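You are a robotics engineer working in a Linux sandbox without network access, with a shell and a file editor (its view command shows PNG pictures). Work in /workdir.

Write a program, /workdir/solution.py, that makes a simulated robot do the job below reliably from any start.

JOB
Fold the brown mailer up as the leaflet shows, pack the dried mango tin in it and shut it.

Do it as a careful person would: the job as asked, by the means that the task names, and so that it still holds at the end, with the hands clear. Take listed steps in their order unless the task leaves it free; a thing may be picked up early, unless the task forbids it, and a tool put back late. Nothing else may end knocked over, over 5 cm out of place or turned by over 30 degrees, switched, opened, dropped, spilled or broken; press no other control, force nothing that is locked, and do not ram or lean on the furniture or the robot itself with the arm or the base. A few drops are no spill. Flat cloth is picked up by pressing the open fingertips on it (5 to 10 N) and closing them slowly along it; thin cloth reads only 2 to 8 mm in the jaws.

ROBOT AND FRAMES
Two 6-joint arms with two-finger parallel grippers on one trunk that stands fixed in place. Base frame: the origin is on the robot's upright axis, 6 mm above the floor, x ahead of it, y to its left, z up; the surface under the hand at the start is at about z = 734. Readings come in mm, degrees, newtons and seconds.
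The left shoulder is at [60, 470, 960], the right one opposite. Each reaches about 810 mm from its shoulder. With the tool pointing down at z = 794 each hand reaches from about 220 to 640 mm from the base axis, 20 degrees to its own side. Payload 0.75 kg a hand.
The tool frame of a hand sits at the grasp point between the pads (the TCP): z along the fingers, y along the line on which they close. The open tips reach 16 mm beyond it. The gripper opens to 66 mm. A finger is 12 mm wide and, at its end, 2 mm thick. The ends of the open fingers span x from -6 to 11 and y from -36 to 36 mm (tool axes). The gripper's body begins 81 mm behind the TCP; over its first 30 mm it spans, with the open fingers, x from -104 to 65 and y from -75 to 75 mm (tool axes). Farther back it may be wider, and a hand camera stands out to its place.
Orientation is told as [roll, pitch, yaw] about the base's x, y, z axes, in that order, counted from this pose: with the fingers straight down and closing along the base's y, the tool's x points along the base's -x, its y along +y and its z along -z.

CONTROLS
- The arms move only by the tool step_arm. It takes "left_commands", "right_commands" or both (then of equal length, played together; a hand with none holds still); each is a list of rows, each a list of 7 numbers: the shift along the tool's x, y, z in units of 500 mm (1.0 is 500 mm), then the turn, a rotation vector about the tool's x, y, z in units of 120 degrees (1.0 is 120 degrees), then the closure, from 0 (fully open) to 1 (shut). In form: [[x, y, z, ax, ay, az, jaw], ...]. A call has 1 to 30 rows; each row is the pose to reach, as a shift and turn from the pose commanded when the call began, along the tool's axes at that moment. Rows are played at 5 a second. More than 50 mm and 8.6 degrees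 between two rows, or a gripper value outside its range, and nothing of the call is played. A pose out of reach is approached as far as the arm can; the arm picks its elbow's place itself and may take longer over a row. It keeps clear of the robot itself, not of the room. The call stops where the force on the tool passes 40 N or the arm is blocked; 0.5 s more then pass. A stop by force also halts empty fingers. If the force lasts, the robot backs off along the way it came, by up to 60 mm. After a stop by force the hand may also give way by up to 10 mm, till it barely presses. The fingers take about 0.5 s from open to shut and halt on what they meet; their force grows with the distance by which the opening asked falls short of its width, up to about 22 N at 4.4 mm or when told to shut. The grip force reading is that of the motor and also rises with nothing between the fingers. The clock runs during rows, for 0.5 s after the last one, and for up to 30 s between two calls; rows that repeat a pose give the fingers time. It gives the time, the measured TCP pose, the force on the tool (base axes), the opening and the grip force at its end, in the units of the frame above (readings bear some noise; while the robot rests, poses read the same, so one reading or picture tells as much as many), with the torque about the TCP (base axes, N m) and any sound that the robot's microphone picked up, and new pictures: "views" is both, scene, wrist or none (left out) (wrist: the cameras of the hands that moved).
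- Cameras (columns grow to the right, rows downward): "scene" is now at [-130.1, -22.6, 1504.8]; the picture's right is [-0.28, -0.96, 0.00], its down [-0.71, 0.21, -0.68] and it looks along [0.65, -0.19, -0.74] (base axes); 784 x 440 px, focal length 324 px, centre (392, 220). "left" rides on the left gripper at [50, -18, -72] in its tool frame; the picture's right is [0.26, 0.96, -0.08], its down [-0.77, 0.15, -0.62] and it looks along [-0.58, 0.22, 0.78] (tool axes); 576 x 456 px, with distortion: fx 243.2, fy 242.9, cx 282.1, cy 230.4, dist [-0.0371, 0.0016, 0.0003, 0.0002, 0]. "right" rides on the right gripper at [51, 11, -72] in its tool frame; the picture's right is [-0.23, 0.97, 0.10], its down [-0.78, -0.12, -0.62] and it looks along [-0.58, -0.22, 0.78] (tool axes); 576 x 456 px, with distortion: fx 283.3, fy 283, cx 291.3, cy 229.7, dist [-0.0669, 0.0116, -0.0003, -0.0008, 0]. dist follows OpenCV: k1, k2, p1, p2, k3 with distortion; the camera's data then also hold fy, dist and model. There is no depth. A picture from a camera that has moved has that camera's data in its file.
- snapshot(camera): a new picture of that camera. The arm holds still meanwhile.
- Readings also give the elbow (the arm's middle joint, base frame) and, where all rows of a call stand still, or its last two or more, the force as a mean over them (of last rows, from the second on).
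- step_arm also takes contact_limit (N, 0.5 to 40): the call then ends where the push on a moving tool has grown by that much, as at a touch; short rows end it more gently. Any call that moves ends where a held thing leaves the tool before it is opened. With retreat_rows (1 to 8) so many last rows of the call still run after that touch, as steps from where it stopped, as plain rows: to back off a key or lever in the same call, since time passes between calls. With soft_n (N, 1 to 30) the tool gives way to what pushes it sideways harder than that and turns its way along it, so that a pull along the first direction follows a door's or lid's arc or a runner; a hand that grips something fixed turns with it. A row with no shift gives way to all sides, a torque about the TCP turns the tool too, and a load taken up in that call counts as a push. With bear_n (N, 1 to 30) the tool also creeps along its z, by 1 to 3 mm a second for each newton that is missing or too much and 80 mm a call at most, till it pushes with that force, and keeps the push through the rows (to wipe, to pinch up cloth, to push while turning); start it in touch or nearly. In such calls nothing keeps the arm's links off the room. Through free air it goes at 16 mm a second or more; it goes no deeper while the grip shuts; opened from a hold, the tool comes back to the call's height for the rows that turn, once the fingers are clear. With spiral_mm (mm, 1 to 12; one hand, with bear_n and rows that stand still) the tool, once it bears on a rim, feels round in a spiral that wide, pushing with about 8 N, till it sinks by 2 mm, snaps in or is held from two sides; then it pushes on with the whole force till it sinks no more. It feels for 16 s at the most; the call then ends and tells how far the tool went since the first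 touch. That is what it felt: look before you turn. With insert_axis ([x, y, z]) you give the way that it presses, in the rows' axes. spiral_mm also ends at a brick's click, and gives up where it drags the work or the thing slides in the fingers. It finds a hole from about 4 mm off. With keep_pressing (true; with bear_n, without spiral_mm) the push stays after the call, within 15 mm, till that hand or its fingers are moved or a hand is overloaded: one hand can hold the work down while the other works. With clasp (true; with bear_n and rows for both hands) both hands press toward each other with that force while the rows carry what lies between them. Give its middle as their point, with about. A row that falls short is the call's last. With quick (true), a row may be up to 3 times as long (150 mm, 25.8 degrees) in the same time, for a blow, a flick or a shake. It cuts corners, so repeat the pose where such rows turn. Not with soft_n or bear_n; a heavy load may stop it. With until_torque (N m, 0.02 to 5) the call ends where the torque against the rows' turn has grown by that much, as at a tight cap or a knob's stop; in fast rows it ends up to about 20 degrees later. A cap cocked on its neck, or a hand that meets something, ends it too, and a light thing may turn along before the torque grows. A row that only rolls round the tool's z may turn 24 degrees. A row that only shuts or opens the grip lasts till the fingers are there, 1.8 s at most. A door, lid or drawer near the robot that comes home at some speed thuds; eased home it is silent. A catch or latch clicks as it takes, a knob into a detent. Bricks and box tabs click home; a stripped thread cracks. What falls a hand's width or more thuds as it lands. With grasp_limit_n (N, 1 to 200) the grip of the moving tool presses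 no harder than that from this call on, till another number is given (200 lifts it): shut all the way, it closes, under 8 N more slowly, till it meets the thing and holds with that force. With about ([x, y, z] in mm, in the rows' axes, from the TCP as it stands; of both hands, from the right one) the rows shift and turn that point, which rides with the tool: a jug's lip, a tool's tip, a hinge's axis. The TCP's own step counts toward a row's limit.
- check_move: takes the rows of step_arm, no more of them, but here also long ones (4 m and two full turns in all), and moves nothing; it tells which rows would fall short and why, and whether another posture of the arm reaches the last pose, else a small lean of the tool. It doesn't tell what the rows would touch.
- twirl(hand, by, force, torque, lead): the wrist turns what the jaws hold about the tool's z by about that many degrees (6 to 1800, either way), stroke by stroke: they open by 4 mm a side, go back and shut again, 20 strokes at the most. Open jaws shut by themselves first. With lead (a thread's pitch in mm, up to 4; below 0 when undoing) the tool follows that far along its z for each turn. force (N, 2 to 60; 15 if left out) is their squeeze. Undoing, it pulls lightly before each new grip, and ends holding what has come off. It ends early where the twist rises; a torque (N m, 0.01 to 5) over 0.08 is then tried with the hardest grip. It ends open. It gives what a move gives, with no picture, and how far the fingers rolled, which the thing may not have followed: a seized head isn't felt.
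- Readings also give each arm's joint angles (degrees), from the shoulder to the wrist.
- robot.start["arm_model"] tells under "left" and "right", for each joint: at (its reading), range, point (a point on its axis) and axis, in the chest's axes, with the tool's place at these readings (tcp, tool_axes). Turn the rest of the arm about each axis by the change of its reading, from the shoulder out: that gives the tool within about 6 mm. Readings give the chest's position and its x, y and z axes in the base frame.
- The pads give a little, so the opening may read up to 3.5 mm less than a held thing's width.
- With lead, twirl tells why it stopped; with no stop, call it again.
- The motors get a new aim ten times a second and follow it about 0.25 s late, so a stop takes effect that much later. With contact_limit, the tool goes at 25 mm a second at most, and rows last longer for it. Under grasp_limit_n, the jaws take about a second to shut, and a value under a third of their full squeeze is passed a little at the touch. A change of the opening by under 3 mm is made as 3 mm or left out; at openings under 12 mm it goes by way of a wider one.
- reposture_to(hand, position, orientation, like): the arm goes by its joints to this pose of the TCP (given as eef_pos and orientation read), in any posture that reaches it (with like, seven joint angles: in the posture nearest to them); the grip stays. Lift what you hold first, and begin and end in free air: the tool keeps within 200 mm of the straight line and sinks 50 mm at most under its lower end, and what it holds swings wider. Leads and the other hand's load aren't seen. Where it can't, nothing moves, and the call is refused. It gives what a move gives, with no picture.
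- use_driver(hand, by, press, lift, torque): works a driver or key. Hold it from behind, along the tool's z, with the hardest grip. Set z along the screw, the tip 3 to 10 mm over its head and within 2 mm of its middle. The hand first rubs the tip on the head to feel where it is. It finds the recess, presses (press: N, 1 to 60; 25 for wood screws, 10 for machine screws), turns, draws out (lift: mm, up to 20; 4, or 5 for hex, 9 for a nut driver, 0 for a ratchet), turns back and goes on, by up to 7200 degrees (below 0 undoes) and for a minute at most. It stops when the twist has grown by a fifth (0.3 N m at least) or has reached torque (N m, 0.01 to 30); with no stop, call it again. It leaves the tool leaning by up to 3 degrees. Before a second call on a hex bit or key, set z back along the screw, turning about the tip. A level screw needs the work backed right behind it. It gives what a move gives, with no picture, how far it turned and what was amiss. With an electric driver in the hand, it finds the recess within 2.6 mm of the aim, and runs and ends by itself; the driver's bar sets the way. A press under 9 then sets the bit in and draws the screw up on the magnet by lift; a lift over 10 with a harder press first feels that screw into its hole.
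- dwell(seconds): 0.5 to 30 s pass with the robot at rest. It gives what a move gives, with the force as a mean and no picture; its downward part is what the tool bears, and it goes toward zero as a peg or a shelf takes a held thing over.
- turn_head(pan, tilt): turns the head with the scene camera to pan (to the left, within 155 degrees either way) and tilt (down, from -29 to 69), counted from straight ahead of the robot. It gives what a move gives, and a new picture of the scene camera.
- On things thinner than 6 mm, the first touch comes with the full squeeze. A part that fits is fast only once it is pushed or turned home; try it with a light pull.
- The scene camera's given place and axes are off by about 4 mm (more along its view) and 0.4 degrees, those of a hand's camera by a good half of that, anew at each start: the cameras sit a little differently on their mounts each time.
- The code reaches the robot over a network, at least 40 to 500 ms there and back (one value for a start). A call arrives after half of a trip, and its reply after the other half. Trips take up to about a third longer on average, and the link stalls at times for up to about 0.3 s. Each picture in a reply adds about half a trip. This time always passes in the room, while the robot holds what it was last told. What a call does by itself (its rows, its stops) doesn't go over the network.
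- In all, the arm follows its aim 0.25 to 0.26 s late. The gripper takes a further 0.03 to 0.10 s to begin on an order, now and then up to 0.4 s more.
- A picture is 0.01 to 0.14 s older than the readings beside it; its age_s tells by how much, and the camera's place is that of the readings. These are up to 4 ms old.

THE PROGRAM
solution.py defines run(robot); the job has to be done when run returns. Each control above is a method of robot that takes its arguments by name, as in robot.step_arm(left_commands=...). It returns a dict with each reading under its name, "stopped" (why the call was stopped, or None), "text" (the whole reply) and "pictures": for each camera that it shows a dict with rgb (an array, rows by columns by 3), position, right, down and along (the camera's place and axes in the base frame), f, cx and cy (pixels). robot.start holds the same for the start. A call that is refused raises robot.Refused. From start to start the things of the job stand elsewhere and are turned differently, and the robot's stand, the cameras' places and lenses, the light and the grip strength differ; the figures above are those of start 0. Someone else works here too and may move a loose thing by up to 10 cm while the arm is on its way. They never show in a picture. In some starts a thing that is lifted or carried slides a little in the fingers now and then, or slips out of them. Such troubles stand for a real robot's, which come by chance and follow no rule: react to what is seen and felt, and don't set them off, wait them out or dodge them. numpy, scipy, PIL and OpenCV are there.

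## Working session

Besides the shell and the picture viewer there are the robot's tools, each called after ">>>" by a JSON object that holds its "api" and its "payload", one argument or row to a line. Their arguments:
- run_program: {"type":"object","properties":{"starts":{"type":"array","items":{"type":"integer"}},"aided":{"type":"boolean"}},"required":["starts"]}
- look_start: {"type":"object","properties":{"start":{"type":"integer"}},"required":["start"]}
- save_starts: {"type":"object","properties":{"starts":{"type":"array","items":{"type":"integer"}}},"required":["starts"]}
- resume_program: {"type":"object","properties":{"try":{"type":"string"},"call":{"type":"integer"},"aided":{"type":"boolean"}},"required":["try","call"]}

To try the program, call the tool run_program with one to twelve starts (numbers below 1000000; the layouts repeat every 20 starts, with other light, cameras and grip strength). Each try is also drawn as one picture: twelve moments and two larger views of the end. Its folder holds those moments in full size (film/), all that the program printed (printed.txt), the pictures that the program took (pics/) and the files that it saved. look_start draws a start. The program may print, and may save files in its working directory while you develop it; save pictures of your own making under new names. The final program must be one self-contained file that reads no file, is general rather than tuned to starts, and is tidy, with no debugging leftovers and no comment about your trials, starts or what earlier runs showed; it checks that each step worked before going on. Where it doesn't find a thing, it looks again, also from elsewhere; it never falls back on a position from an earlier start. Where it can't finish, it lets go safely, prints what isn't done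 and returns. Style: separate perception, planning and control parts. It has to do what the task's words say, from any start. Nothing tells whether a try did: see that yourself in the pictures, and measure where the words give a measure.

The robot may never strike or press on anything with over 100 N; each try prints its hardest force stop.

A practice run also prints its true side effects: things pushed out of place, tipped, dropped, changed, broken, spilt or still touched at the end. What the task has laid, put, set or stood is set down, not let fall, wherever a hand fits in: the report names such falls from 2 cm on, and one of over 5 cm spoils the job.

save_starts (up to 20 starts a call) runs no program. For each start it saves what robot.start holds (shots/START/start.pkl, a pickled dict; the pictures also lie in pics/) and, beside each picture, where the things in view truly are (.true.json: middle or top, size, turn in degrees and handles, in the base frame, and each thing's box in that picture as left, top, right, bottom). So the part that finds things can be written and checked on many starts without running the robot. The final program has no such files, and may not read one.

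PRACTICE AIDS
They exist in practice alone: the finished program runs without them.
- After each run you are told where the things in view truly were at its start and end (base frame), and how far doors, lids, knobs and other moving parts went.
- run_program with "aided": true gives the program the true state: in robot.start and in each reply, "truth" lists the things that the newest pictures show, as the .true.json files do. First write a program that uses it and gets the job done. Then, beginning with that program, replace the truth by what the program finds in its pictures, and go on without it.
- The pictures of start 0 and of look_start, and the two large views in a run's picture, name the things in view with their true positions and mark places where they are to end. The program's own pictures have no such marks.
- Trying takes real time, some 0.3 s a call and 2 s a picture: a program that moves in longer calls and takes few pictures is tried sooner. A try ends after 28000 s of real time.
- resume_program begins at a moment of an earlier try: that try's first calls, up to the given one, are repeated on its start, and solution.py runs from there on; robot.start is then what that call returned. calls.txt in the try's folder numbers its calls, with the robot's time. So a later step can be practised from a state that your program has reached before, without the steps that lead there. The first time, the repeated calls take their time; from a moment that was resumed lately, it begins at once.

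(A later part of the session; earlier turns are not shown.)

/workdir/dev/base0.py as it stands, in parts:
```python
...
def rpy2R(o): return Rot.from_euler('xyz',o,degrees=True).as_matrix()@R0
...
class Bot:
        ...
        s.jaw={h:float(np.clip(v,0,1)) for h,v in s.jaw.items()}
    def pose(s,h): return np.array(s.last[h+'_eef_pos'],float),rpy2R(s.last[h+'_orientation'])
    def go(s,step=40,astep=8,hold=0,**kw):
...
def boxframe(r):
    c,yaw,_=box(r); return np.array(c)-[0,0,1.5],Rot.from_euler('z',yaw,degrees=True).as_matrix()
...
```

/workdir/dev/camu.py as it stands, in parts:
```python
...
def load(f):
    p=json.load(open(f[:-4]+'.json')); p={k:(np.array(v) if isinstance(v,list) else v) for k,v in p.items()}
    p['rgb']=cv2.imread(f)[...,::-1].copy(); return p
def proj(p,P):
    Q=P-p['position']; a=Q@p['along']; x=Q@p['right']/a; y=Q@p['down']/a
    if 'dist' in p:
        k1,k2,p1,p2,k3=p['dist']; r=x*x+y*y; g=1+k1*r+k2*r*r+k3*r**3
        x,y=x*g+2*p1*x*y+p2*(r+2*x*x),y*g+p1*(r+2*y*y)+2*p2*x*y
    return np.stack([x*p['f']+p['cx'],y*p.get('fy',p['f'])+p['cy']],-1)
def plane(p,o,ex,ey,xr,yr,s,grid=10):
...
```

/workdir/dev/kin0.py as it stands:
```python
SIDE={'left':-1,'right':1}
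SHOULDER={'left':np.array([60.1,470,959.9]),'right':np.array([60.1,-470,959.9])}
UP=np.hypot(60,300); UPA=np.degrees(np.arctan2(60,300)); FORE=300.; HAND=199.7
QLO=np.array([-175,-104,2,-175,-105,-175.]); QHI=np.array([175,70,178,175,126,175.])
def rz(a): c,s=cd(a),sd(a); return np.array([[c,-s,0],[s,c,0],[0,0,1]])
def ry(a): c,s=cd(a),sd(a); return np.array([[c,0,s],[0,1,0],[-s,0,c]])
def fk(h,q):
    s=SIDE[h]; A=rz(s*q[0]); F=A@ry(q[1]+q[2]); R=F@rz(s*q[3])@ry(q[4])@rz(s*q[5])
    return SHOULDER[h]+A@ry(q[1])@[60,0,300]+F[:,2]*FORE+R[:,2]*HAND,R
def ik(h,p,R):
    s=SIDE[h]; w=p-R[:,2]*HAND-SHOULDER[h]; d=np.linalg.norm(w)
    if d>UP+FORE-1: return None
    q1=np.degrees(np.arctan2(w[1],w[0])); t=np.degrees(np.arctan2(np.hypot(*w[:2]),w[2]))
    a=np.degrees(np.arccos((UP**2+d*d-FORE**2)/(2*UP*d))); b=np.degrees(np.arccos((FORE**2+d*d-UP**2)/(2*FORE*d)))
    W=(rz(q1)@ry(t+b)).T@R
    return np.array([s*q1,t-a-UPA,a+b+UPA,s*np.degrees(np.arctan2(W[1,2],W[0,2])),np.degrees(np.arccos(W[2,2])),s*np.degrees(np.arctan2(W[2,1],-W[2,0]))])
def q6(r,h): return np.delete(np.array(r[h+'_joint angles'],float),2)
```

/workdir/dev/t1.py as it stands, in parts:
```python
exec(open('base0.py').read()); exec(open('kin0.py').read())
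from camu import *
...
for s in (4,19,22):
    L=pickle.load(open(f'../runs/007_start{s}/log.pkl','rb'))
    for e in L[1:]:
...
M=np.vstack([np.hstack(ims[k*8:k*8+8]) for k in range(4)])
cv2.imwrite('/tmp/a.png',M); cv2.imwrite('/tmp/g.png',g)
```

View /tmp/a.png

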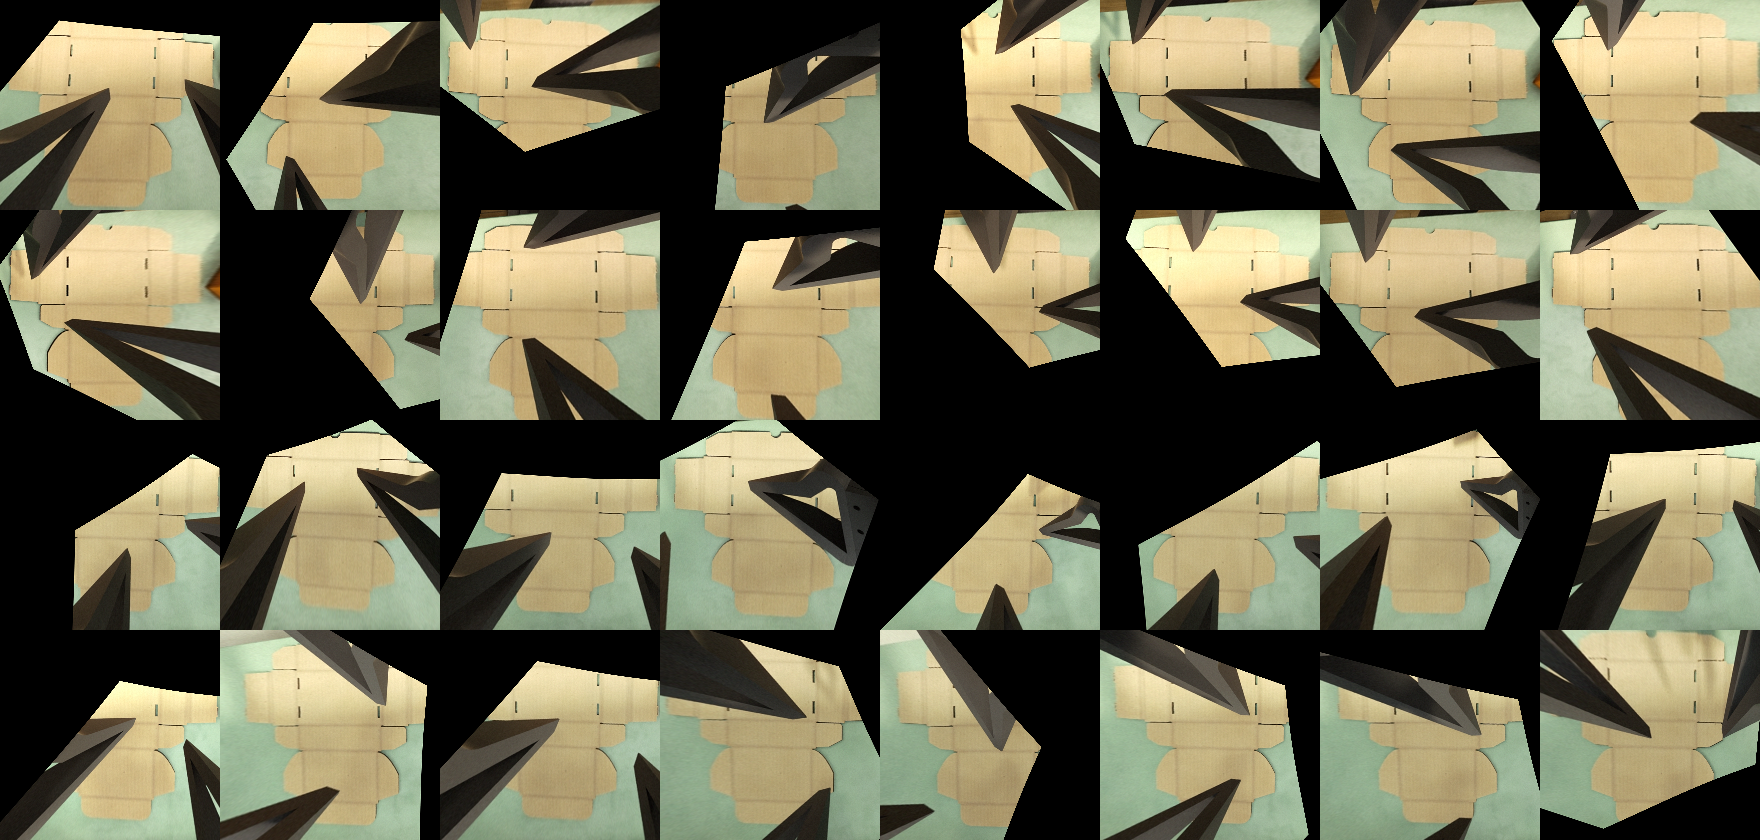

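```bash
cd /workdir/dev; cat > t2.py <<'E'
exec(open('base0.py').read()); exec(open('kin0.py').read())
from camu import *
np.set_printoptions(precision=2,suppress=True,linewidth=200)
g=cv2.imread('/tmp/g.png',0).astype('f4'); g=(g+g[:,::-1])/2
def chroma(im): im=im.astype('f4'); return np.log(im[...,2]+5)-np.log(im[...,1]+5)
S=3
acc=[]
for s in (4,19,22):
  L=pickle.load(open(f'../runs/007_start{s}/log.pkl','rb')); o,B=boxframe(L[0]['r'])
  for e in L[1:]:
    if not e['pic']: continue
    im=plane(e['pic'],o+[0,0,3],B[:,0],B[:,1],(-260,260),(-170,330),S,0)
    m=cv2.erode((im.max(2)>95).astype('u1'),np.ones((3,3)))
    m=cv2.erode(cv2.morphologyEx(m,cv2.MORPH_CLOSE,np.ones((21,21))),np.ones((19,19)))
    c=cv2.resize(chroma(im),None,fx=1/S,fy=1/S,interpolation=cv2.INTER_AREA); m1=cv2.resize(m,c.shape[::-1],interpolation=0)
    ref=cv2.resize(g,None,fx=.5,fy=.5,interpolation=cv2.INTER_AREA)
    lo,hi=np.percentile(c[m1>0],[10,80]); c=np.clip((c-lo)/(hi-lo),.25,.75).astype('f4'); ref=np.clip(ref,90,170)
    W=np.array([[1,0,40],[0,1,40],[0,0,1]],'f4')
    try:
        for k in (31,11,3): cc,W=cv2.findTransformECC(ref,c,W,cv2.MOTION_HOMOGRAPHY,(3,40,1e-5),m1,k)
    except Exception as ex: continue
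    if cc<.96: continue
    D=np.array([[S,0,(S-1)/2],[0,S,(S-1)/2],[0,0,1]]); H=D@W@np.linalg.inv(D)
    w=cv2.warpPerspective(im,H,(440*S,420*S),flags=cv2.WARP_INVERSE_MAP|1).astype('f4'); mm=cv2.warpPerspective(m,H,(440*S,420*S),flags=cv2.WARP_INVERSE_MAP)
    acc.append(0); 
    if len(acc)==1: A=w*0;N=mm*0.
    A+=w*mm[...,None];N+=mm
print(len(acc))
A=(A+A[:,::-1]);N=N+N[:,::-1]
im=(A/np.maximum(N,1)[...,None]); cv2.imwrite('/tmp/tmpl.png',im.astype('u1'))
im=np.clip((im[:,220*S:]-100)*1.8+30,0,255).astype('u1').transpose(1,0,2).copy()
im=cv2.resize(im,None,fx=4/3,fy=4/3,interpolation=cv2.INTER_CUBIC); S=4
ov=im.copy()
for v in range(-130,290,10):
    cv2.line(ov,((v+130)*S,0),((v+130)*S,9999),(255,0,0),1)
for u in range(0,220,10): cv2.line(ov,(0,u*S),(9999,u*S),(255,0,0),1)
im=cv2.addWeighted(im,.8,ov,.2,0)
for v in range(-120,290,20):cv2.putText(im,str(v),((v+130)*S,870),0,.45,(0,0,255))
for u in range(20,220,20):cv2.putText(im,str(u),(0,u*S),0,.45,(0,0,255))
cv2.imwrite('/tmp/a.png',im)
E
python3 t2.py
```

```text
26
```

View /tmp/a.png

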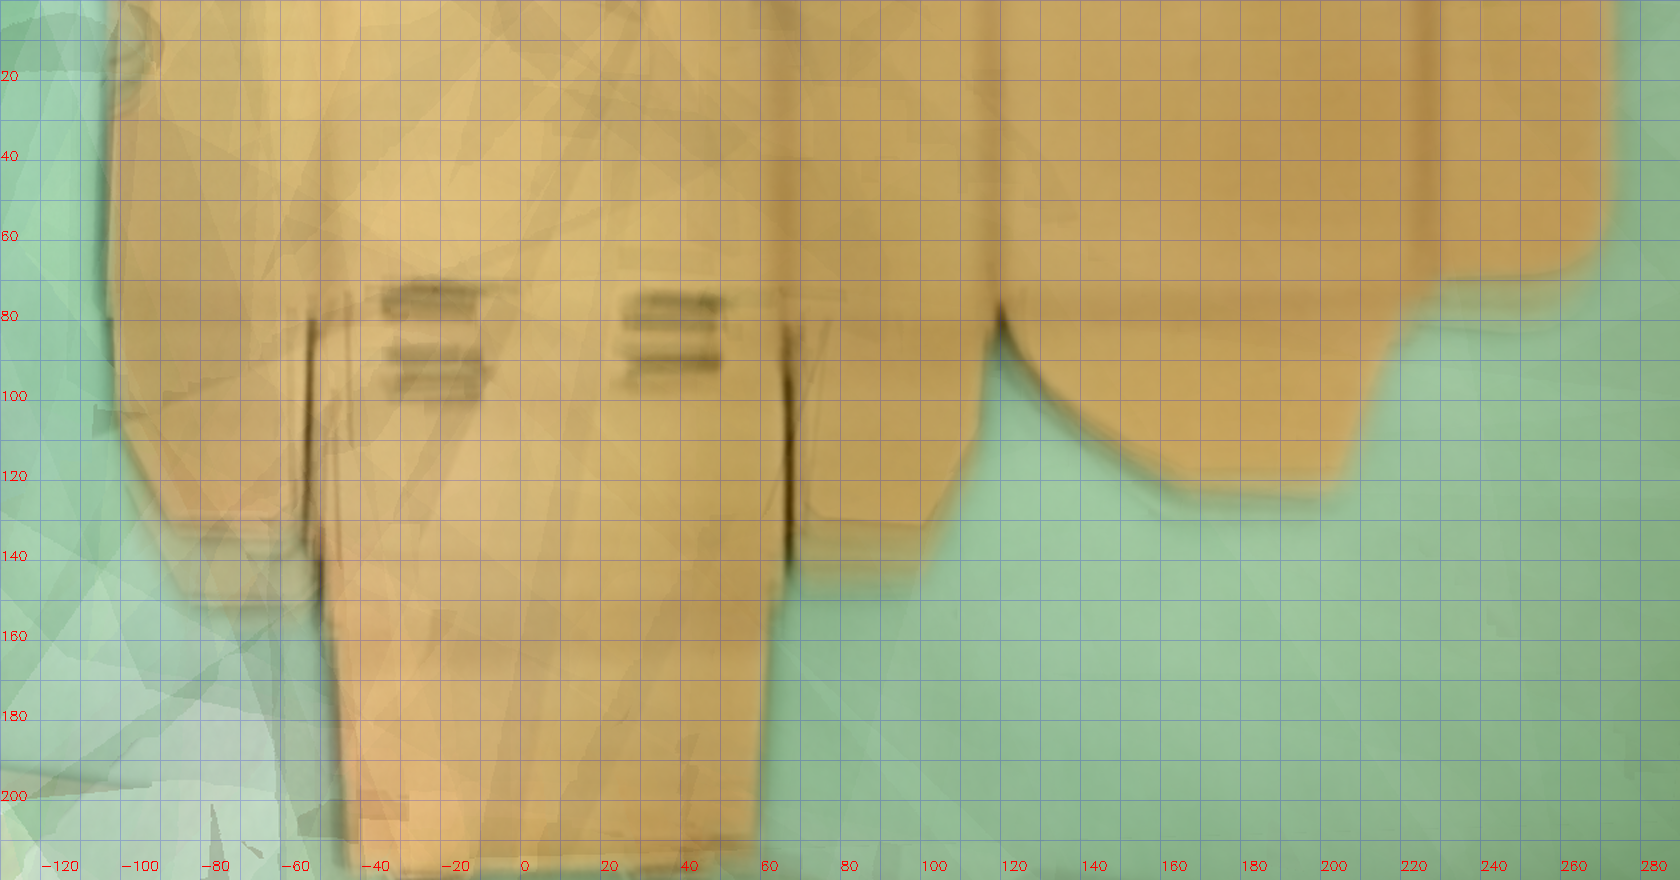

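```bash
cd /workdir/dev; cat > model0.py <<'E'
def mirror(P): return [(-u,v) for u,v in P[::-1]]
def flip(P): return [(u,-v) for u,v in P[::-1]]
def rect(u0,u1,v0,v1): return [(u0,v0),(u1,v0),(u1,v1),(u0,v1)]
EAR=[(87.4,59),(133,58),(137,62),(137,93),(110,106),(87.4,108)]
WING=[(79.5,111.5),(92,118),(103,128),(113,142),(120,157),(120,195),(79.5,214)]
TUCK=[(77,219),(77,250),(73,260),(62,265)]
INNER=rect(150.7,203,-53,53)
NOTCH=[(0,-99.5),(7,-102.5),(10,-109.5)]
SLOT=(81.8,85.8,18,42)
if __import__('os').path.exists('outline.py'): exec(open('outline.py').read())
PANELS={'base':(None,None,None,rect(-90.7,90.7,-56.5,56.5)),
 'front':('base',(0,-56.5),(0,-1),NOTCH+[(87.4,-109.5),(87.4,-56.5),(-87.4,-56.5),(-87.4,-109.5)]+mirror(NOTCH)[:-1]),
 'back':('base',(0,56.5),(0,1),rect(-87.4,87.4,56.5,109.5)),
 'lid':('back',(0,109.5),(0,1),rect(-79.5,79.5,109.5,219)),
 'tuck':('lid',(0,219),(0,1),TUCK+mirror(TUCK))}
for s,n in((1,'R'),(-1,'L')):
    m=(lambda P:P) if s>0 else mirror
    PANELS['fear'+n]=('front',(s*87.4,0),(s,0),m(flip(EAR)))
    PANELS['bear'+n]=('back',(s*87.4,0),(s,0),m(EAR))
    PANELS['wing'+n]=('lid',(s*79.5,0),(s,0),m(WING))
    PANELS['outer'+n]=('base',(s*90.7,0),(s,0),m(rect(90.7,143.8,-56.5,56.5)))
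    PANELS['top'+n]=('outer'+n,(s*143.8,0),(s,0),m(rect(143.8,150.7,-53,53)))
    PANELS['inner'+n]=('top'+n,(s*150.7,0),(s,0),m(INNER))
def label_map():
    M=np.zeros((4*420,4*440),np.uint8)
    for k,(n,(_,_,_,P)) in enumerate(PANELS.items()):
        cv2.fillPoly(M,[np.round((np.array(P)+[220,130])*4).astype(np.int32)],k+1)
    return M
LAB=label_map()
def label(P):
    i=np.clip(np.round((P[...,1]+130)*4),0,LAB.shape[0]-1).astype(int); j=np.clip(np.round((P[...,0]+220)*4),0,LAB.shape[1]-1).astype(int)
    return LAB[i,j]
def rim():
    out=[]
    for k,(n,(_,_,_,P)) in enumerate(PANELS.items()):
        P=np.array(P,float)
        for a,b in zip(P,np.roll(P,-1,0)):
            L=np.linalg.norm(b-a); t=(b-a)/L; nn=np.array([t[1],-t[0]]); m=max(1,int(L/3))
            for f in (np.arange(m)+.5)/m:
                p=a+(b-a)*f
                if not label(p+nn*1) and not label(p+nn*5): out.append([*p,*nn,k])
    return np.array(out)
RIM=rim()
def moved(pic,x,about):
    R=Rot.from_rotvec(np.radians(x[3:6])).as_matrix(); p=dict(pic)
    p['position']=about+R@(pic['position']-about)+x[:3]
    for k in('right','down','along'): p[k]=R@pic[k]
    return p
def samp(im,uv): 
    uv=np.clip(uv,-1e4,1e4).astype('f4'); return cv2.remap(im,uv[...,0],uv[...,1],cv2.INTER_LINEAR,borderMode=cv2.BORDER_REPLICATE)
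def fitflat(pic,o,B,about,dbg=None):
    rgb=pic['rgb'].astype('f4'); H,W=rgb.shape[:2]
    sm=cv2.GaussianBlur(rgb,(0,0),1.0)
    G=np.array([(u,v,3) for u in range(-70,71,7) for v in range(-80,230,7)],float)@B.T+o
    G=G[(G-pic['position'])@pic['along']>30]
    uv=proj(pic,G); ok=(uv[:,0]>0)&(uv[:,0]<W)&(uv[:,1]>0)&(uv[:,1]<H)
    c=samp(sm,uv[ok][None])[0]; c=c[c[:,0]>.6*np.percentile(c[:,0],90)]; card=np.median(c,0)
    tb=sm[...,1]-card[1]/card[0]*sm[...,0]
    dark=cv2.morphologyEx((sm[...,1]<.45*card[1]).astype('u1'),cv2.MORPH_OPEN,np.ones((9,9))); dark=cv2.dilate(dark,np.ones((11,11))).astype('f4')
    N=np.c_[RIM[:,2:4],0*RIM[:,0]]@B.T; P=np.c_[RIM[:,:2],0*RIM[:,0]]@B.T+o
    P[:,2]+=3*(((pic['position']-P)*N).sum(1)<0)
    d=P-pic['position']; keep=d@pic['along']>.45*np.linalg.norm(d,axis=1); P=P[keep];N=N[keep]; T=np.cross([0,0,1.],N)
    def geo(x):
        p=moved(pic,x,about); uv=proj(p,P); t=proj(p,P+T)-uv; t/=np.linalg.norm(t,axis=1)[:,None]; n=np.c_[t[:,1],-t[:,0]]
        n*=np.sign(((proj(p,P+N)-uv)*n).sum(1))[:,None]; return uv,n
    # coarse
    g=cv2.GaussianBlur(tb,(0,0),2.5); gx=cv2.Sobel(g,-1,1,0)*(1-dark); gy=cv2.Sobel(g,-1,0,1)*(1-dark)
    gg=np.dstack([gx,gy]); gg[[0,-1]]=0; gg[:,[0,-1]]=0
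    best=(-1,)
    sh=np.array([(a,b) for a in range(-44,45,4) for b in range(-44,45,4)])
    for roll in range(-6,7,2):
        rv=pic['along']*roll; x=np.r_[(pic['position']-about)-Rot.from_rotvec(np.radians(rv)).apply(pic['position']-about),rv]
        uv,n=geo(x); sc=(np.maximum((samp(gg,uv[None]+sh[:,None])*n).sum(2),0)).sum(1); k=sc.argmax()
        if sc[k]>best[0]: best=(sc[k],x,uv+sh[k])
    x=best[1]; sig=np.array([8,8,8,3,3,3.])
    def jac(x): 
        u0=proj(moved(pic,x,about),P); return np.stack([(proj(moved(pic,x+1e-3*e,about),P)-u0)/1e-3 for e in np.eye(6)],-1)
    uv=best[2]; ins=(uv[:,0]>3)&(uv[:,0]<W-4)&(uv[:,1]>3)&(uv[:,1]<H-4)
    for _ in range(2):
        J=jac(x)[ins].reshape(-1,6)/30; r=(best[2]-geo(x)[0])[ins].ravel()/30
        x=x+np.linalg.solve(J.T@J+np.diag(sig**-2),J.T@r-x/sig**2)
    for rng in (20,14,10,6,4,3,3,3):
        uv,n=geo(x); s=np.arange(-rng-1,rng+1.01,.5); Q=uv[:,None]+s[None,:,None]*n[:,None]
        pr=samp(tb,Q); gr=(pr[:,4:]-pr[:,:-4])*(1-samp(dark,Q)[:,2:-2]); s=s[2:-2]
        k=np.clip(gr.argmax(1),1,len(s)-2); i=np.arange(len(k)); a,b,c=gr[i,k-1],gr[i,k],gr[i,k+1]
        r=s[k]+.5*np.clip(.5*(a-c)/np.minimum(a-2*b+c,-1e-6),-1,1); q=uv+r[:,None]*n
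        ok=(q[:,0]>3)&(q[:,0]<W-4)&(q[:,1]>3)&(q[:,1]<H-4)&(b>.035*card[1])&(a>0)&(c>0)
        J=(jac(x)*n[...,None]).sum(1); dx=np.zeros(6)
        for _ in range(6):
            w=ok/(1+((r-J@dx)/max(.5,rng/6))**2)
            A=(J.T*w)@J+np.diag(sig**-2); dx=np.linalg.solve(A,(J.T*w)@r-x/sig**2)
        x=x+dx
    res=r-J@dx; good=ok&(abs(res)<1.2)
    p=moved(pic,x,about); mm=((proj(p,P+N)-proj(p,P))*n).sum(1)
    if dbg is not None:
        im=pic['rgb'][...,::-1].copy()
        for a,g_ in zip(geo(x)[0],good): cv2.circle(im,tuple(np.round(a).astype(int)),1,(255,0,0) if g_ else (0,0,255),-1)
        dbg.append(im)
    return x,dict(n=good.sum(),m=ok.sum(),rms=np.sqrt(np.mean(res[good]**2)),sd=np.sqrt(np.diag(np.linalg.inv(A))),A=A,idx=np.nonzero(keep)[0][ok],res=(res/mm)[ok])
E
cat > t3.py <<'E'
exec(open('base0.py').read()); exec(open('kin0.py').read())
from camu import *
exec(open('model0.py').read())
np.set_printoptions(precision=1,suppress=True,linewidth=200)
S=4;A=0;N=0;out=[]
for s in (4,19,22):
  L=pickle.load(open(f'../runs/007_start{s}/log.pkl','rb')); o,B=boxframe(L[0]['r'])
  for e in L[1:]:
    if not e['pic']: continue
    h=e['h'];tcp=np.array(e['r'][h+'_eef_pos'])
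    x,i=fitflat(e['pic'],o,B,tcp); out.append(dict(s=s,h=h,x=x,i=i,r=e['r'],cmd=e['cmd'],o=o,B=B))
    if i['n']<.6*i['m'] or i['n']<120: continue
    p=moved(e['pic'],x,tcp)
    im=plane(p,o+[0,0,3],B[:,0],B[:,1],(-220+.125,220),(-130,290),S,0)
    m=cv2.erode(cv2.morphologyEx((im.max(2)>95).astype('u1'),cv2.MORPH_CLOSE,np.ones((31,31))),np.ones((19,19)))
    X,Y=np.meshgrid(np.arange(-220,220,1/S),np.arange(-130,290,1/S)); c=B.T@(p['position']-o); d=np.sqrt((X-c[0])**2+(Y-c[1])**2+c[2]**2); m=m*(c[2]/d)**8*(200/d)**4
    A=A+im*m[...,None];N=N+m
print([(int(o['i']['n']),int(o['i']['m']),round(float(o['i']['rms']),2)) for o in out[::6]])
pickle.dump(out,open('fits.pkl','wb'))
A=(A+A[:,::-1]);N=N+N[:,::-1]
im=(A/np.maximum(N,1e-9)[...,None])
im=np.clip((im[:,220*S:]-100)*1.6+50,0,255).astype('u1').transpose(1,0,2).copy()
ov=im.copy()
for v in range(-130,290,10): cv2.line(ov,((v+130)*S,0),((v+130)*S,9999),(255,0,0),1)
for u in range(0,220,10): cv2.line(ov,(0,u*S),(9999,u*S),(255,0,0),1)
im=cv2.addWeighted(im,.8,ov,.2,0)
for v in range(-120,290,20):cv2.putText(im,str(v),((v+130)*S,870),0,.45,(0,0,255))
for u in range(20,220,20):cv2.putText(im,str(u),(0,u*S),0,.45,(0,0,255))
for r in RIM:
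    if r[0]>0: cv2.circle(im,(int((r[1]+130)*S),int(r[0]*S)),1,(0,0,255),-1)
cv2.imwrite('/tmp/a.png',im)
E
time python3 t3.py
```

```text
[(130, 170, 0.46), (118, 171, 0.37), (281, 383, 0.57), (189, 257, 0.6), (289, 335, 0.42), (188, 206, 0.48), (79, 97, 0.52), (196, 227, 0.5), (122, 158, 0.53), (135, 233, 0.54), (195, 285, 0.55), (164, 215, 0.51), (228, 294, 0.53), (178, 228, 0.51), (88, 108, 0.52), (160, 211, 0.52)]/workdir/dev/camu.py:14: RuntimeWarning: overflow encountered in cast
  uv=proj(p,np.array(o)+X[...,None]*np.array(ex)+Y[...,None]*np.array(ey)).astype('f4')

real	0m34.073s
user	0m29.596s
sys	0m5.656s
```

View /tmp/a.png

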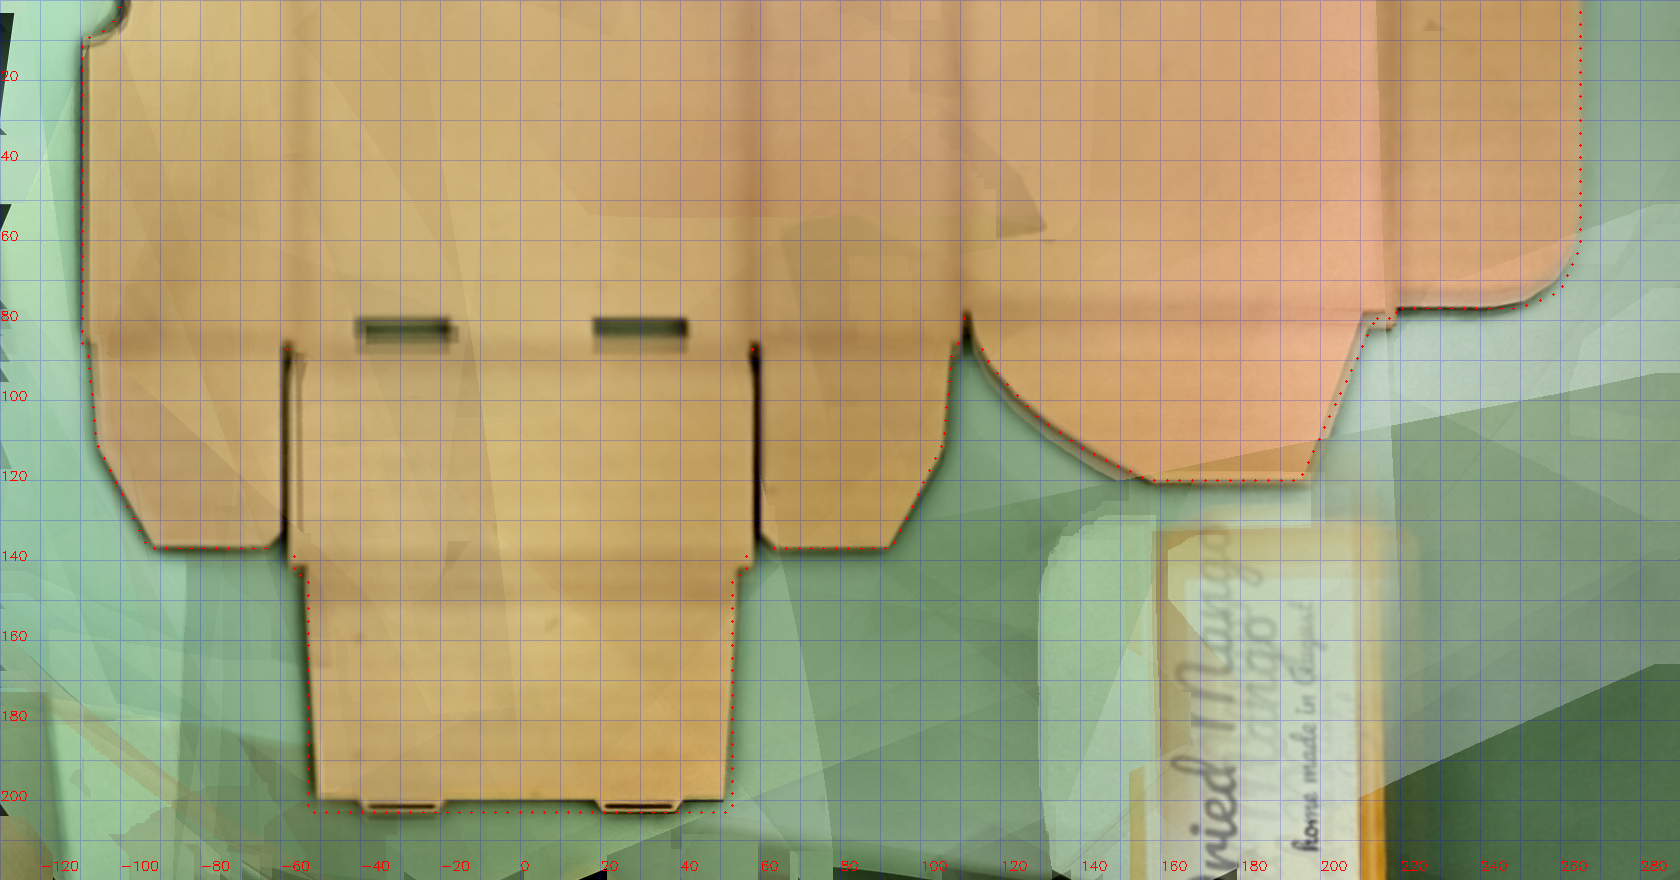

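```bash
cd /workdir/dev; cat > outline.py <<'E'
EAR=[(87.4,59.7),(133,59.7),(136.9,63.5),(136.9,92),(112,105.5),(87.4,107.5)]
WING=[(79.5,112.7),(88,115.5),(98,123),(106,132),(113,143),(120.3,158),(120.3,196),(79.5,211.5)]
TUCK=[(76.7,219),(76.7,245),(75,253),(70.5,259.5),(64,263.7),(56,265.2)]
INNER=[(150.7,-53.7),(200,-50.8),(200,-41),(203,-38.5),(203,-21),(200,-18.5),(200,18.5),(203,21),(203,38.5),(200,41),(200,50.8),(150.7,53.7)]
NOTCH=[(0,-98.5),(5.5,-100),(9.5,-104),(11,-109.5)]
E
sed -i "s/rect(90.7,143.8,-56.5,56.5)/[(90.7,-57.8),(141.5,-57.8),(141.5,-54),(143.8,-54),(143.8,54),(141.5,54),(141.5,57.8),(90.7,57.8)]/; s/rect(143.8,150.7,-53,53)/rect(143.8,150.7,-53.9,53.9)/" model0.py
cat > t4.py <<'E'
exec(open('base0.py').read()); exec(open('kin0.py').read())
from camu import *
exec(open('model0.py').read())
np.set_printoptions(precision=1,suppress=True,linewidth=200)
out=[]
for s in (4,19,22):
  L=pickle.load(open(f'../runs/007_start{s}/log.pkl','rb')); o,B=boxframe(L[0]['r'])
  for e in L[1:]:
    if not e['pic']: continue
    h=e['h'];tcp=np.array(e['r'][h+'_eef_pos'])
    x,i=fitflat(e['pic'],o,B,tcp); out.append(dict(s=s,h=h,x=x,i=i,r=e['r'],cmd=e['cmd'],o=o,B=B))
    R=rpy2R(e['r'][h+'_orientation'])
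    if s==22: print(h[0],i['n'],i['m'],'%.2f'%i['rms'],q6(e['r'],h).round(),x[:3],R.T@x[3:])
pickle.dump(out,open('fits.pkl','wb'))
idx=np.concatenate([o['i']['idx'] for o in out]);res=np.concatenate([o['i']['res'] for o in out])
import collections
G=collections.defaultdict(list)
for k,r in zip(idx,res):
    u,v,a,b,p=RIM[k]; G[(list(PANELS)[int(p)].rstrip('LR'),round(abs(a),2),round(b,2))].append(r)
print([(k[0],float(k[1]),float(k[2]),round(float(np.median(v)),1)) for k,v in G.items() if len(v)>50])
E
time python3 t4.py
```

```text
l 182 228 0.45 [59. 36. 70.  1. 77. 51.] [1.4 6.7 2.1] [0.5 2.2 1.6]
l 139 189 0.52 [ 28.  42.  68.  10.  85. -44.] [ 1.6 -2.   5.2] [1.6 0.1 2.1]
l 205 235 0.47 [  31.   26.   94.    3.   73. -126.] [ 1.2 -2.7  3.3] [-0.1 -1.6  2.1]
l 155 193 0.48 [ 47.  29.  89. -26.  54. -38.] [-1.5 11.4 -3.3] [ 0.8 -1.1  0.9]
l 115 129 0.35 [ 48.  28. 101.   4.  47. -62.] [1.1 7.6 1.3] [ 0.9 -0.8  0.7]
l 226 239 0.38 [ 30.  16. 115.   4.  53. -99.] [ 0.4 -0.2  2.9] [ 0.4 -1.3  1.3]
l 317 351 0.44 [ 35.  26.  93. -15.  65. -87.] [-0.6 -0.7  2. ] [ 1.2 -1.2  1.9]
l 244 287 0.48 [ 43.  -6. 137. -11.  24. -78.] [1.6 2.  0.1] [ 1.  -0.   0.8]
l 278 308 0.46 [  24.   16.  125.   21.   31. -115.] [1.6 1.7 3.2] [ 0.1 -0.8  1. ]
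l 157 163 0.40 [ 56.  51.  55. -14.  76. -83.] [ 1.4  8.8 -0.2] [ 0.5 -2.2  1.7]
l 250 320 0.42 [ 59.  12. 106. -20.  72. -20.] [-0.2  1.8 -1.7] [2.  0.6 1.8]
l 168 227 0.46 [ 61.  19. 106. -33.  56.  -1.] [ 1.9  7.6 -5.1] [1.1 0.7 1.5]
l 136 141 0.37 [ 50.  47.  61.  -2.  84. -96.] [0.4 6.4 3. ] [ 0.2 -1.8  1.7]
l 133 156 0.40 [ 49.  32.  82.  -2.  76. -90.] [1.3 5.1 0.6] [ 0.8 -2.1  1.8]
l 211 230 0.37 [ 41.  25.  91.  -9.  75. -94.] [-0.8 -1.2  1.5] [ 0.9 -1.4  2.2]
l 217 260 0.43 [ 52.   4. 128. -31.  53. -28.] [ 0.4  4.3 -0.3] [2.3 0.3 1.3]
r 134 160 0.38 [58. 49. 56. -1. 62. 81.] [-2.7 10.9  0.9] [-1.3 -1.5  0.7]
r 173 226 0.37 [73. 54. 53. -9. 55. 83.] [-4.   8.3 -1.5] [-1.9 -1.5  0.4]
r 171 211 0.49 [51. 55. 32. 13. 91. 40.] [-2.1 13.3 -0.2] [ 1.2 -2.2  1.9]
r 250 322 0.48 [67. 59. 35. 11. 52. 83.] [-4.4  3.  -1.2] [-2.1 -1.4  0.5]
r 100 109 0.37 [49. 44. 80. 43. 24. 57.] [-2.5  5.  -2.9] [-1.9 -2.1 -0.7]
r 169 239 0.50 [52. 56. 30. 11. 85. 71.] [-2.1 13.2 -2.4] [-0.2 -2.9  1.6]
r 174 200 0.31 [57. 41. 85. 57. 27. 25.] [ 0.2  1.6 -4.7] [-0.5 -2.  -0.2]
r 164 181 0.42 [53. 43. 64. 21. 70. 42.] [-1.4  6.6 -1.8] [-0.4 -2.2  0.5]
r 169 191 0.44 [59. 57. 43. -2. 78. 40.] [-3.   9.8  0.4] [-0.1 -2.1  1.1]
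r 269 316 0.44 [ 66.  35.  81. -29.  52. -22.] [-5.2 10.5  0.5] [ 1.4 -1.2  0.3]
r 190 208 0.43 [65. 42. 59. -7. 75. 46.] [-4.2 11.4  1.4] [-0.2 -2.   1. ]
r 213 218 0.45 [ 43.  48.  56.  17.  73. -39.] [-1.6  6.8 -1. ] [ 2.2 -0.2  1. ]
r 187 211 0.29 [ 58.  63.  34. -14.  57. -58.] [-4.5  2.3  1. ] [ 2.  -0.4  0.7]
r 194 238 0.50 [ 56.  63.  26.  -5.  88. -37.] [-1.3  8.6 -0.8] [ 1.8 -0.3  1. ]
r 209 259 0.50 [ 57.  52.  44. -16.  80. -28.] [-3.5 10.6 -0.4] [ 2.3 -0.6  0.9]
r 213 255 0.39 [  47.   51.   53.   12.   64. -126.] [ 0.7  7.5 -3. ] [0.2 1.3 0.8]
[('back', 0.0, 1.0, -1.2), ('back', 1.0, -0.0, -1.0), ('lid', 1.0, -0.0, -0.2), ('lid', 0.0, 1.0, -1.1), ('tuck', 1.0, -0.0, -1.7), ('tuck', 0.98, 0.21, -2.3), ('tuck', 0.82, 0.57, -2.6), ('tuck', 0.54, 0.84, -2.1), ('tuck', 0.18, 0.98, -1.1), ('tuck', 0.0, 1.0, -0.1), ('wing', 0.36, 0.93, 0.4), ('bear', 0.08, 1.0, -0.1), ('bear', 0.48, 0.88, 0.1), ('bear', 1.0, -0.0, 0.5), ('bear', 0.7, -0.72, 0.1), ('wing', 0.9, -0.44, 0.2), ('wing', 0.84, -0.54, -0.0), ('wing', 0.75, -0.66, 0.2), ('wing', 0.6, -0.8, 0.5), ('wing', 0.31, -0.95, 0.4), ('outer', 0.0, 1.0, 0.2), ('outer', 1.0, -0.0, 0.6), ('top', 0.0, 1.0, -0.1), ('inner', 0.06, 1.0, 0.0), ('inner', 1.0, -0.0, -0.2), ('inner', 0.64, 0.77, -0.1), ('front', 0.26, -0.96, 0.5), ('front', 0.71, -0.71, 0.5), ('front', 0.0, -1.0, -0.1), ('fear', 0.08, -1.0, -0.1), ('fear', 0.48, -0.88, 0.2), ('fear', 1.0, -0.0, 0.6), ('fear', 0.7, 0.72, 0.4), ('wing', 1.0, -0.0, 0.6), ('outer', 0.0, -1.0, 0.2), ('top', 0.0, -1.0, -0.2), ('inner', 0.06, -1.0, 0.1), ('inner', 0.64, -0.77, -0.1)]
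real	0m7.354s
user	0m6.991s
sys	0m1.046s
```

```bash
cd /workdir/dev; sed -i 's/^TUCK=.*/TUCK=[(75.6,219),(74.4,245),(72.3,252.5),(68.2,258),(62.7,261.9),(54,265.2)]/' outline.py; python3 t4.py | tail -1 | cut -c1-400; cat > t5.py <<'E'
exec(open('base0.py').read()); exec(open('kin0.py').read())
np.set_printoptions(precision=2,suppress=True,linewidth=200,sign=' ',floatmode='fixed')
F=pickle.load(open('fits.pkl','rb'))
prev={}
for f in F:
    h=f['h'];r=f['r'];p=np.array(r[h+'_eef_pos']);R=rpy2R(r[h+'_orientation']);x=f['x']
    q=ik(h,p,R); qt=ik(h,p+x[:3],Rot.from_rotvec(np.radians(x[3:])).as_matrix()@R); qc=ik(h,*f['cmd'][h])
    d=q-prev.get((f['s'],h),q); prev[f['s'],h]=q
    if f['s']==19 and qt is not None: print(h[0],''.join('+' if a>1 else '-' if a<-1 else '0' for a in d),q.round().astype(int),'true',qt-q,'lag',q-qc)
E
python3 t5.py
```

```text
[('back', 0.0, 1.0, -1.2), ('back', 1.0, -0.0, -0.8), ('lid', 1.0, -0.0, -0.2), ('lid', 0.0, 1.0, -1.2), ('tuck', 1.0, 0.05, -0.8), ('tuck', 0.96, 0.27, -0.3), ('tuck', 0.8, 0.6, -0.4), ('tuck', 0.58, 0.82, -0.1), ('tuck', 0.35, 0.93, -0.1), ('tuck', 0.0, 1.0, -0.2), ('wing', 0.36, 0.93, 0.3), ('bear', 0.08, 1.0, -0.1), ('bear', 0.48, 0.88, 0.1), ('bear', 1.0, -0.0, 0.6), ('bear', 0.7, -0.72, 0.2)
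l 000000 [ 56  39  75   9  46  36] true [-0.57 -1.23  2.81  2.93 -3.87 -6.38] lag [-0.02 -0.44  0.32 -0.34  0.64  0.43]
l -+-0+- [ 40  40  69   9  73 -50] true [ 0.36 -1.09  2.52  1.33 -4.12 -4.04] lag [ 0.06 -0.15 -0.16  0.07  0.40  0.43]
l +-0-++ [ 47  38  69   6  81 -41] true [ 0.40 -0.68  1.50  1.33 -3.15 -3.83] lag [ 0.11  1.20 -0.10  0.06 -0.05 -0.31]
l --++-+ [ 44  18  96  13  65  36] true [ 0.88 -0.73  1.43  1.15 -3.06 -2.90] lag [ 0.14  0.73 -0.08 -0.11 -0.07 -0.10]
l ++--++ [ 61  53  48  -2  88 112] true [ 0.37 -0.69  1.66  1.91 -2.89 -3.53] lag [-0.16 -0.20 -0.06 -0.10  0.08 -0.36]
l --+--- [53 34 87 -5 61 59] true [ 0.49 -1.05  1.46  1.93 -2.15 -3.85] lag [-0.01  1.15 -0.30 -0.01  0.19  0.25]
l ++--+- [ 69  41  62 -15  72  16] true [-0.59 -1.97  3.51  2.08 -4.02 -5.13] lag [ 0.03 -0.38  0.35 -0.10  0.00  0.16]
l -0-+++ [49 42 58 -5 91 25] true [-0.12 -1.78  3.11  2.05 -3.32 -4.73] lag [-0.03  0.11 -0.46 -0.18  0.59 -0.12]
l --++-- [  47   25  101   19   51    5] true [ 0.55 -0.73  1.59  1.53 -3.31 -3.89] lag [ 0.20  0.92 -0.75 -0.54  0.76  0.69]
l ++-+++ [ 55  52  57  29  61  54] true [-0.26 -2.04  4.08  2.72 -3.93 -6.23] lag [-0.09 -0.26  0.09 -0.34  0.18 -0.19]
l --+--- [  45    6  118    4   52    0] true [ 0.31  0.33  0.88  1.70 -3.67 -4.03] lag [-0.10  0.75 -0.30  0.48  0.18 -0.36]
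l ++-+++ [ 57  59  32  15  84  58] true [-0.73 -5.10  9.75  3.14 -6.75 -7.07] lag [-0.11  0.09 -0.73 -0.29  0.44 -0.01]
l --+--- [ 51  24  90  11  64  30] true [ 0.56 -0.87  1.92  1.46 -3.46 -3.87] lag [ 0.02  1.07 -0.47 -0.05  0.34  0.52]
l -+-++- [46 55 46 18 91 -5] true [-0.60 -2.09  4.37  1.98 -4.12 -6.11] lag [ 0.15  0.06 -0.50 -0.29  0.47  0.65]
l ++---+ [63 60 38 -1 87 44] true [-0.31 -3.26  6.17  2.17 -5.12 -4.82] lag [ 0.17 -0.37  0.24 -0.15 -0.01 -0.34]
l --++-- [  40   22  108   31   39    5] true [ 0.69 -0.82  1.66  1.66 -3.44 -3.84] lag [-0.06  0.99 -0.34 -0.16  0.20  0.39]
r 000000 [42 54 44 -7 94  7] true [ 1.02  3.23 -6.12 -1.99  3.65 -0.84] lag [ 0.09  0.25 -0.88  0.46  0.71 -0.10]
r --++-+ [ 36  33  91  16  47  31] true [ 0.63  0.59 -1.27 -2.08  0.74 -0.19] lag [ 0.19  1.36 -0.82 -0.39  0.80  0.42]
r -+-++- [ 30  46  47  22  95  10] true [ 0.21  4.69 -8.79 -0.49  5.20  0.15] lag [ 0.14 -0.01 -0.36 -0.06  0.31  0.65]
r +-+--+ [59 26 85 -5 81 23] true [ 0.05  1.03 -2.03 -0.83  1.32 -1.72] lag [ 0.12  1.22 -0.73 -0.01  0.26  0.05]
r -+++-- [ 50  30  87   8  54 -72] true [ 0.14  0.90 -1.94 -0.08  1.65 -1.82] lag [ 0.16 -0.22  0.07 -0.24  0.52 -0.06]
r --+--+ [ 38  22 103 -23  44 -46] true [ 0.52  1.01 -1.82  0.47  1.21 -2.49] lag [ 0.07  1.21 -0.39  0.40  0.02 -0.20]
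r ++-++- [ 58  37  64 -10  77 -53] true [ 0.56  1.70 -3.26 -0.85  2.20 -1.44] lag [ 0.27 -0.33  0.32 -0.52 -0.17  0.24]
r --++-+ [ 46  28  93   9  49  15] true [ 0.48  1.17 -2.36 -1.66  1.74 -0.32] lag [-0.01  1.43 -0.76  0.04  0.70 -0.45]
r -+-+++ [ 41  45  68  23  75  47] true [ 0.30  1.61 -3.24 -1.36  2.48 -0.59] lag [ 0.11 -0.09 -0.37 -0.33  0.40  0.10]
r -+--++ [ 37  54  55  22  87  70] true [ 0.51  1.57 -3.50 -1.42  2.55 -0.53] lag [ 0.05 -0.06 -0.25  0.06  0.15 -0.25]
r +-++-- [ 51  30  97  25  49  32] true [-0.19  0.64 -1.86 -0.95  1.98 -0.93] lag [ 0.01  1.27 -0.69 -0.61  0.43  0.31]
r ++--+- [ 59  37  78   6  74  23] true [-0.03  0.69 -1.65 -0.79  1.17 -1.68] lag [-0.03 -0.38  0.20 -0.28 -0.13  0.52]
r --++-+ [  49   19  111   23   29   50] true [ 0.01  0.25 -0.85 -1.00  1.07 -1.57] lag [-0.20  0.97 -0.36  0.44  0.41 -0.99]
r ++--+- [ 50  23  96  10  63  42] true [ 0.20  0.78 -1.63 -1.19  1.36 -1.19] lag [-0.17 -0.49  0.35  0.13 -0.11  0.05]
r ++---+ [ 63  39  71 -11  61  94] true [ 0.07  0.66 -1.71 -0.69  1.57 -1.80] lag [-0.02 -0.49  0.61 -0.10 -0.11  0.04]
r --+0-- [ 59  33  94 -12  58   5] true [ 0.03  0.62 -1.86 -0.24  1.46 -2.16] lag [ 0.10  1.23 -0.52 -0.20  0.28  0.29]
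```

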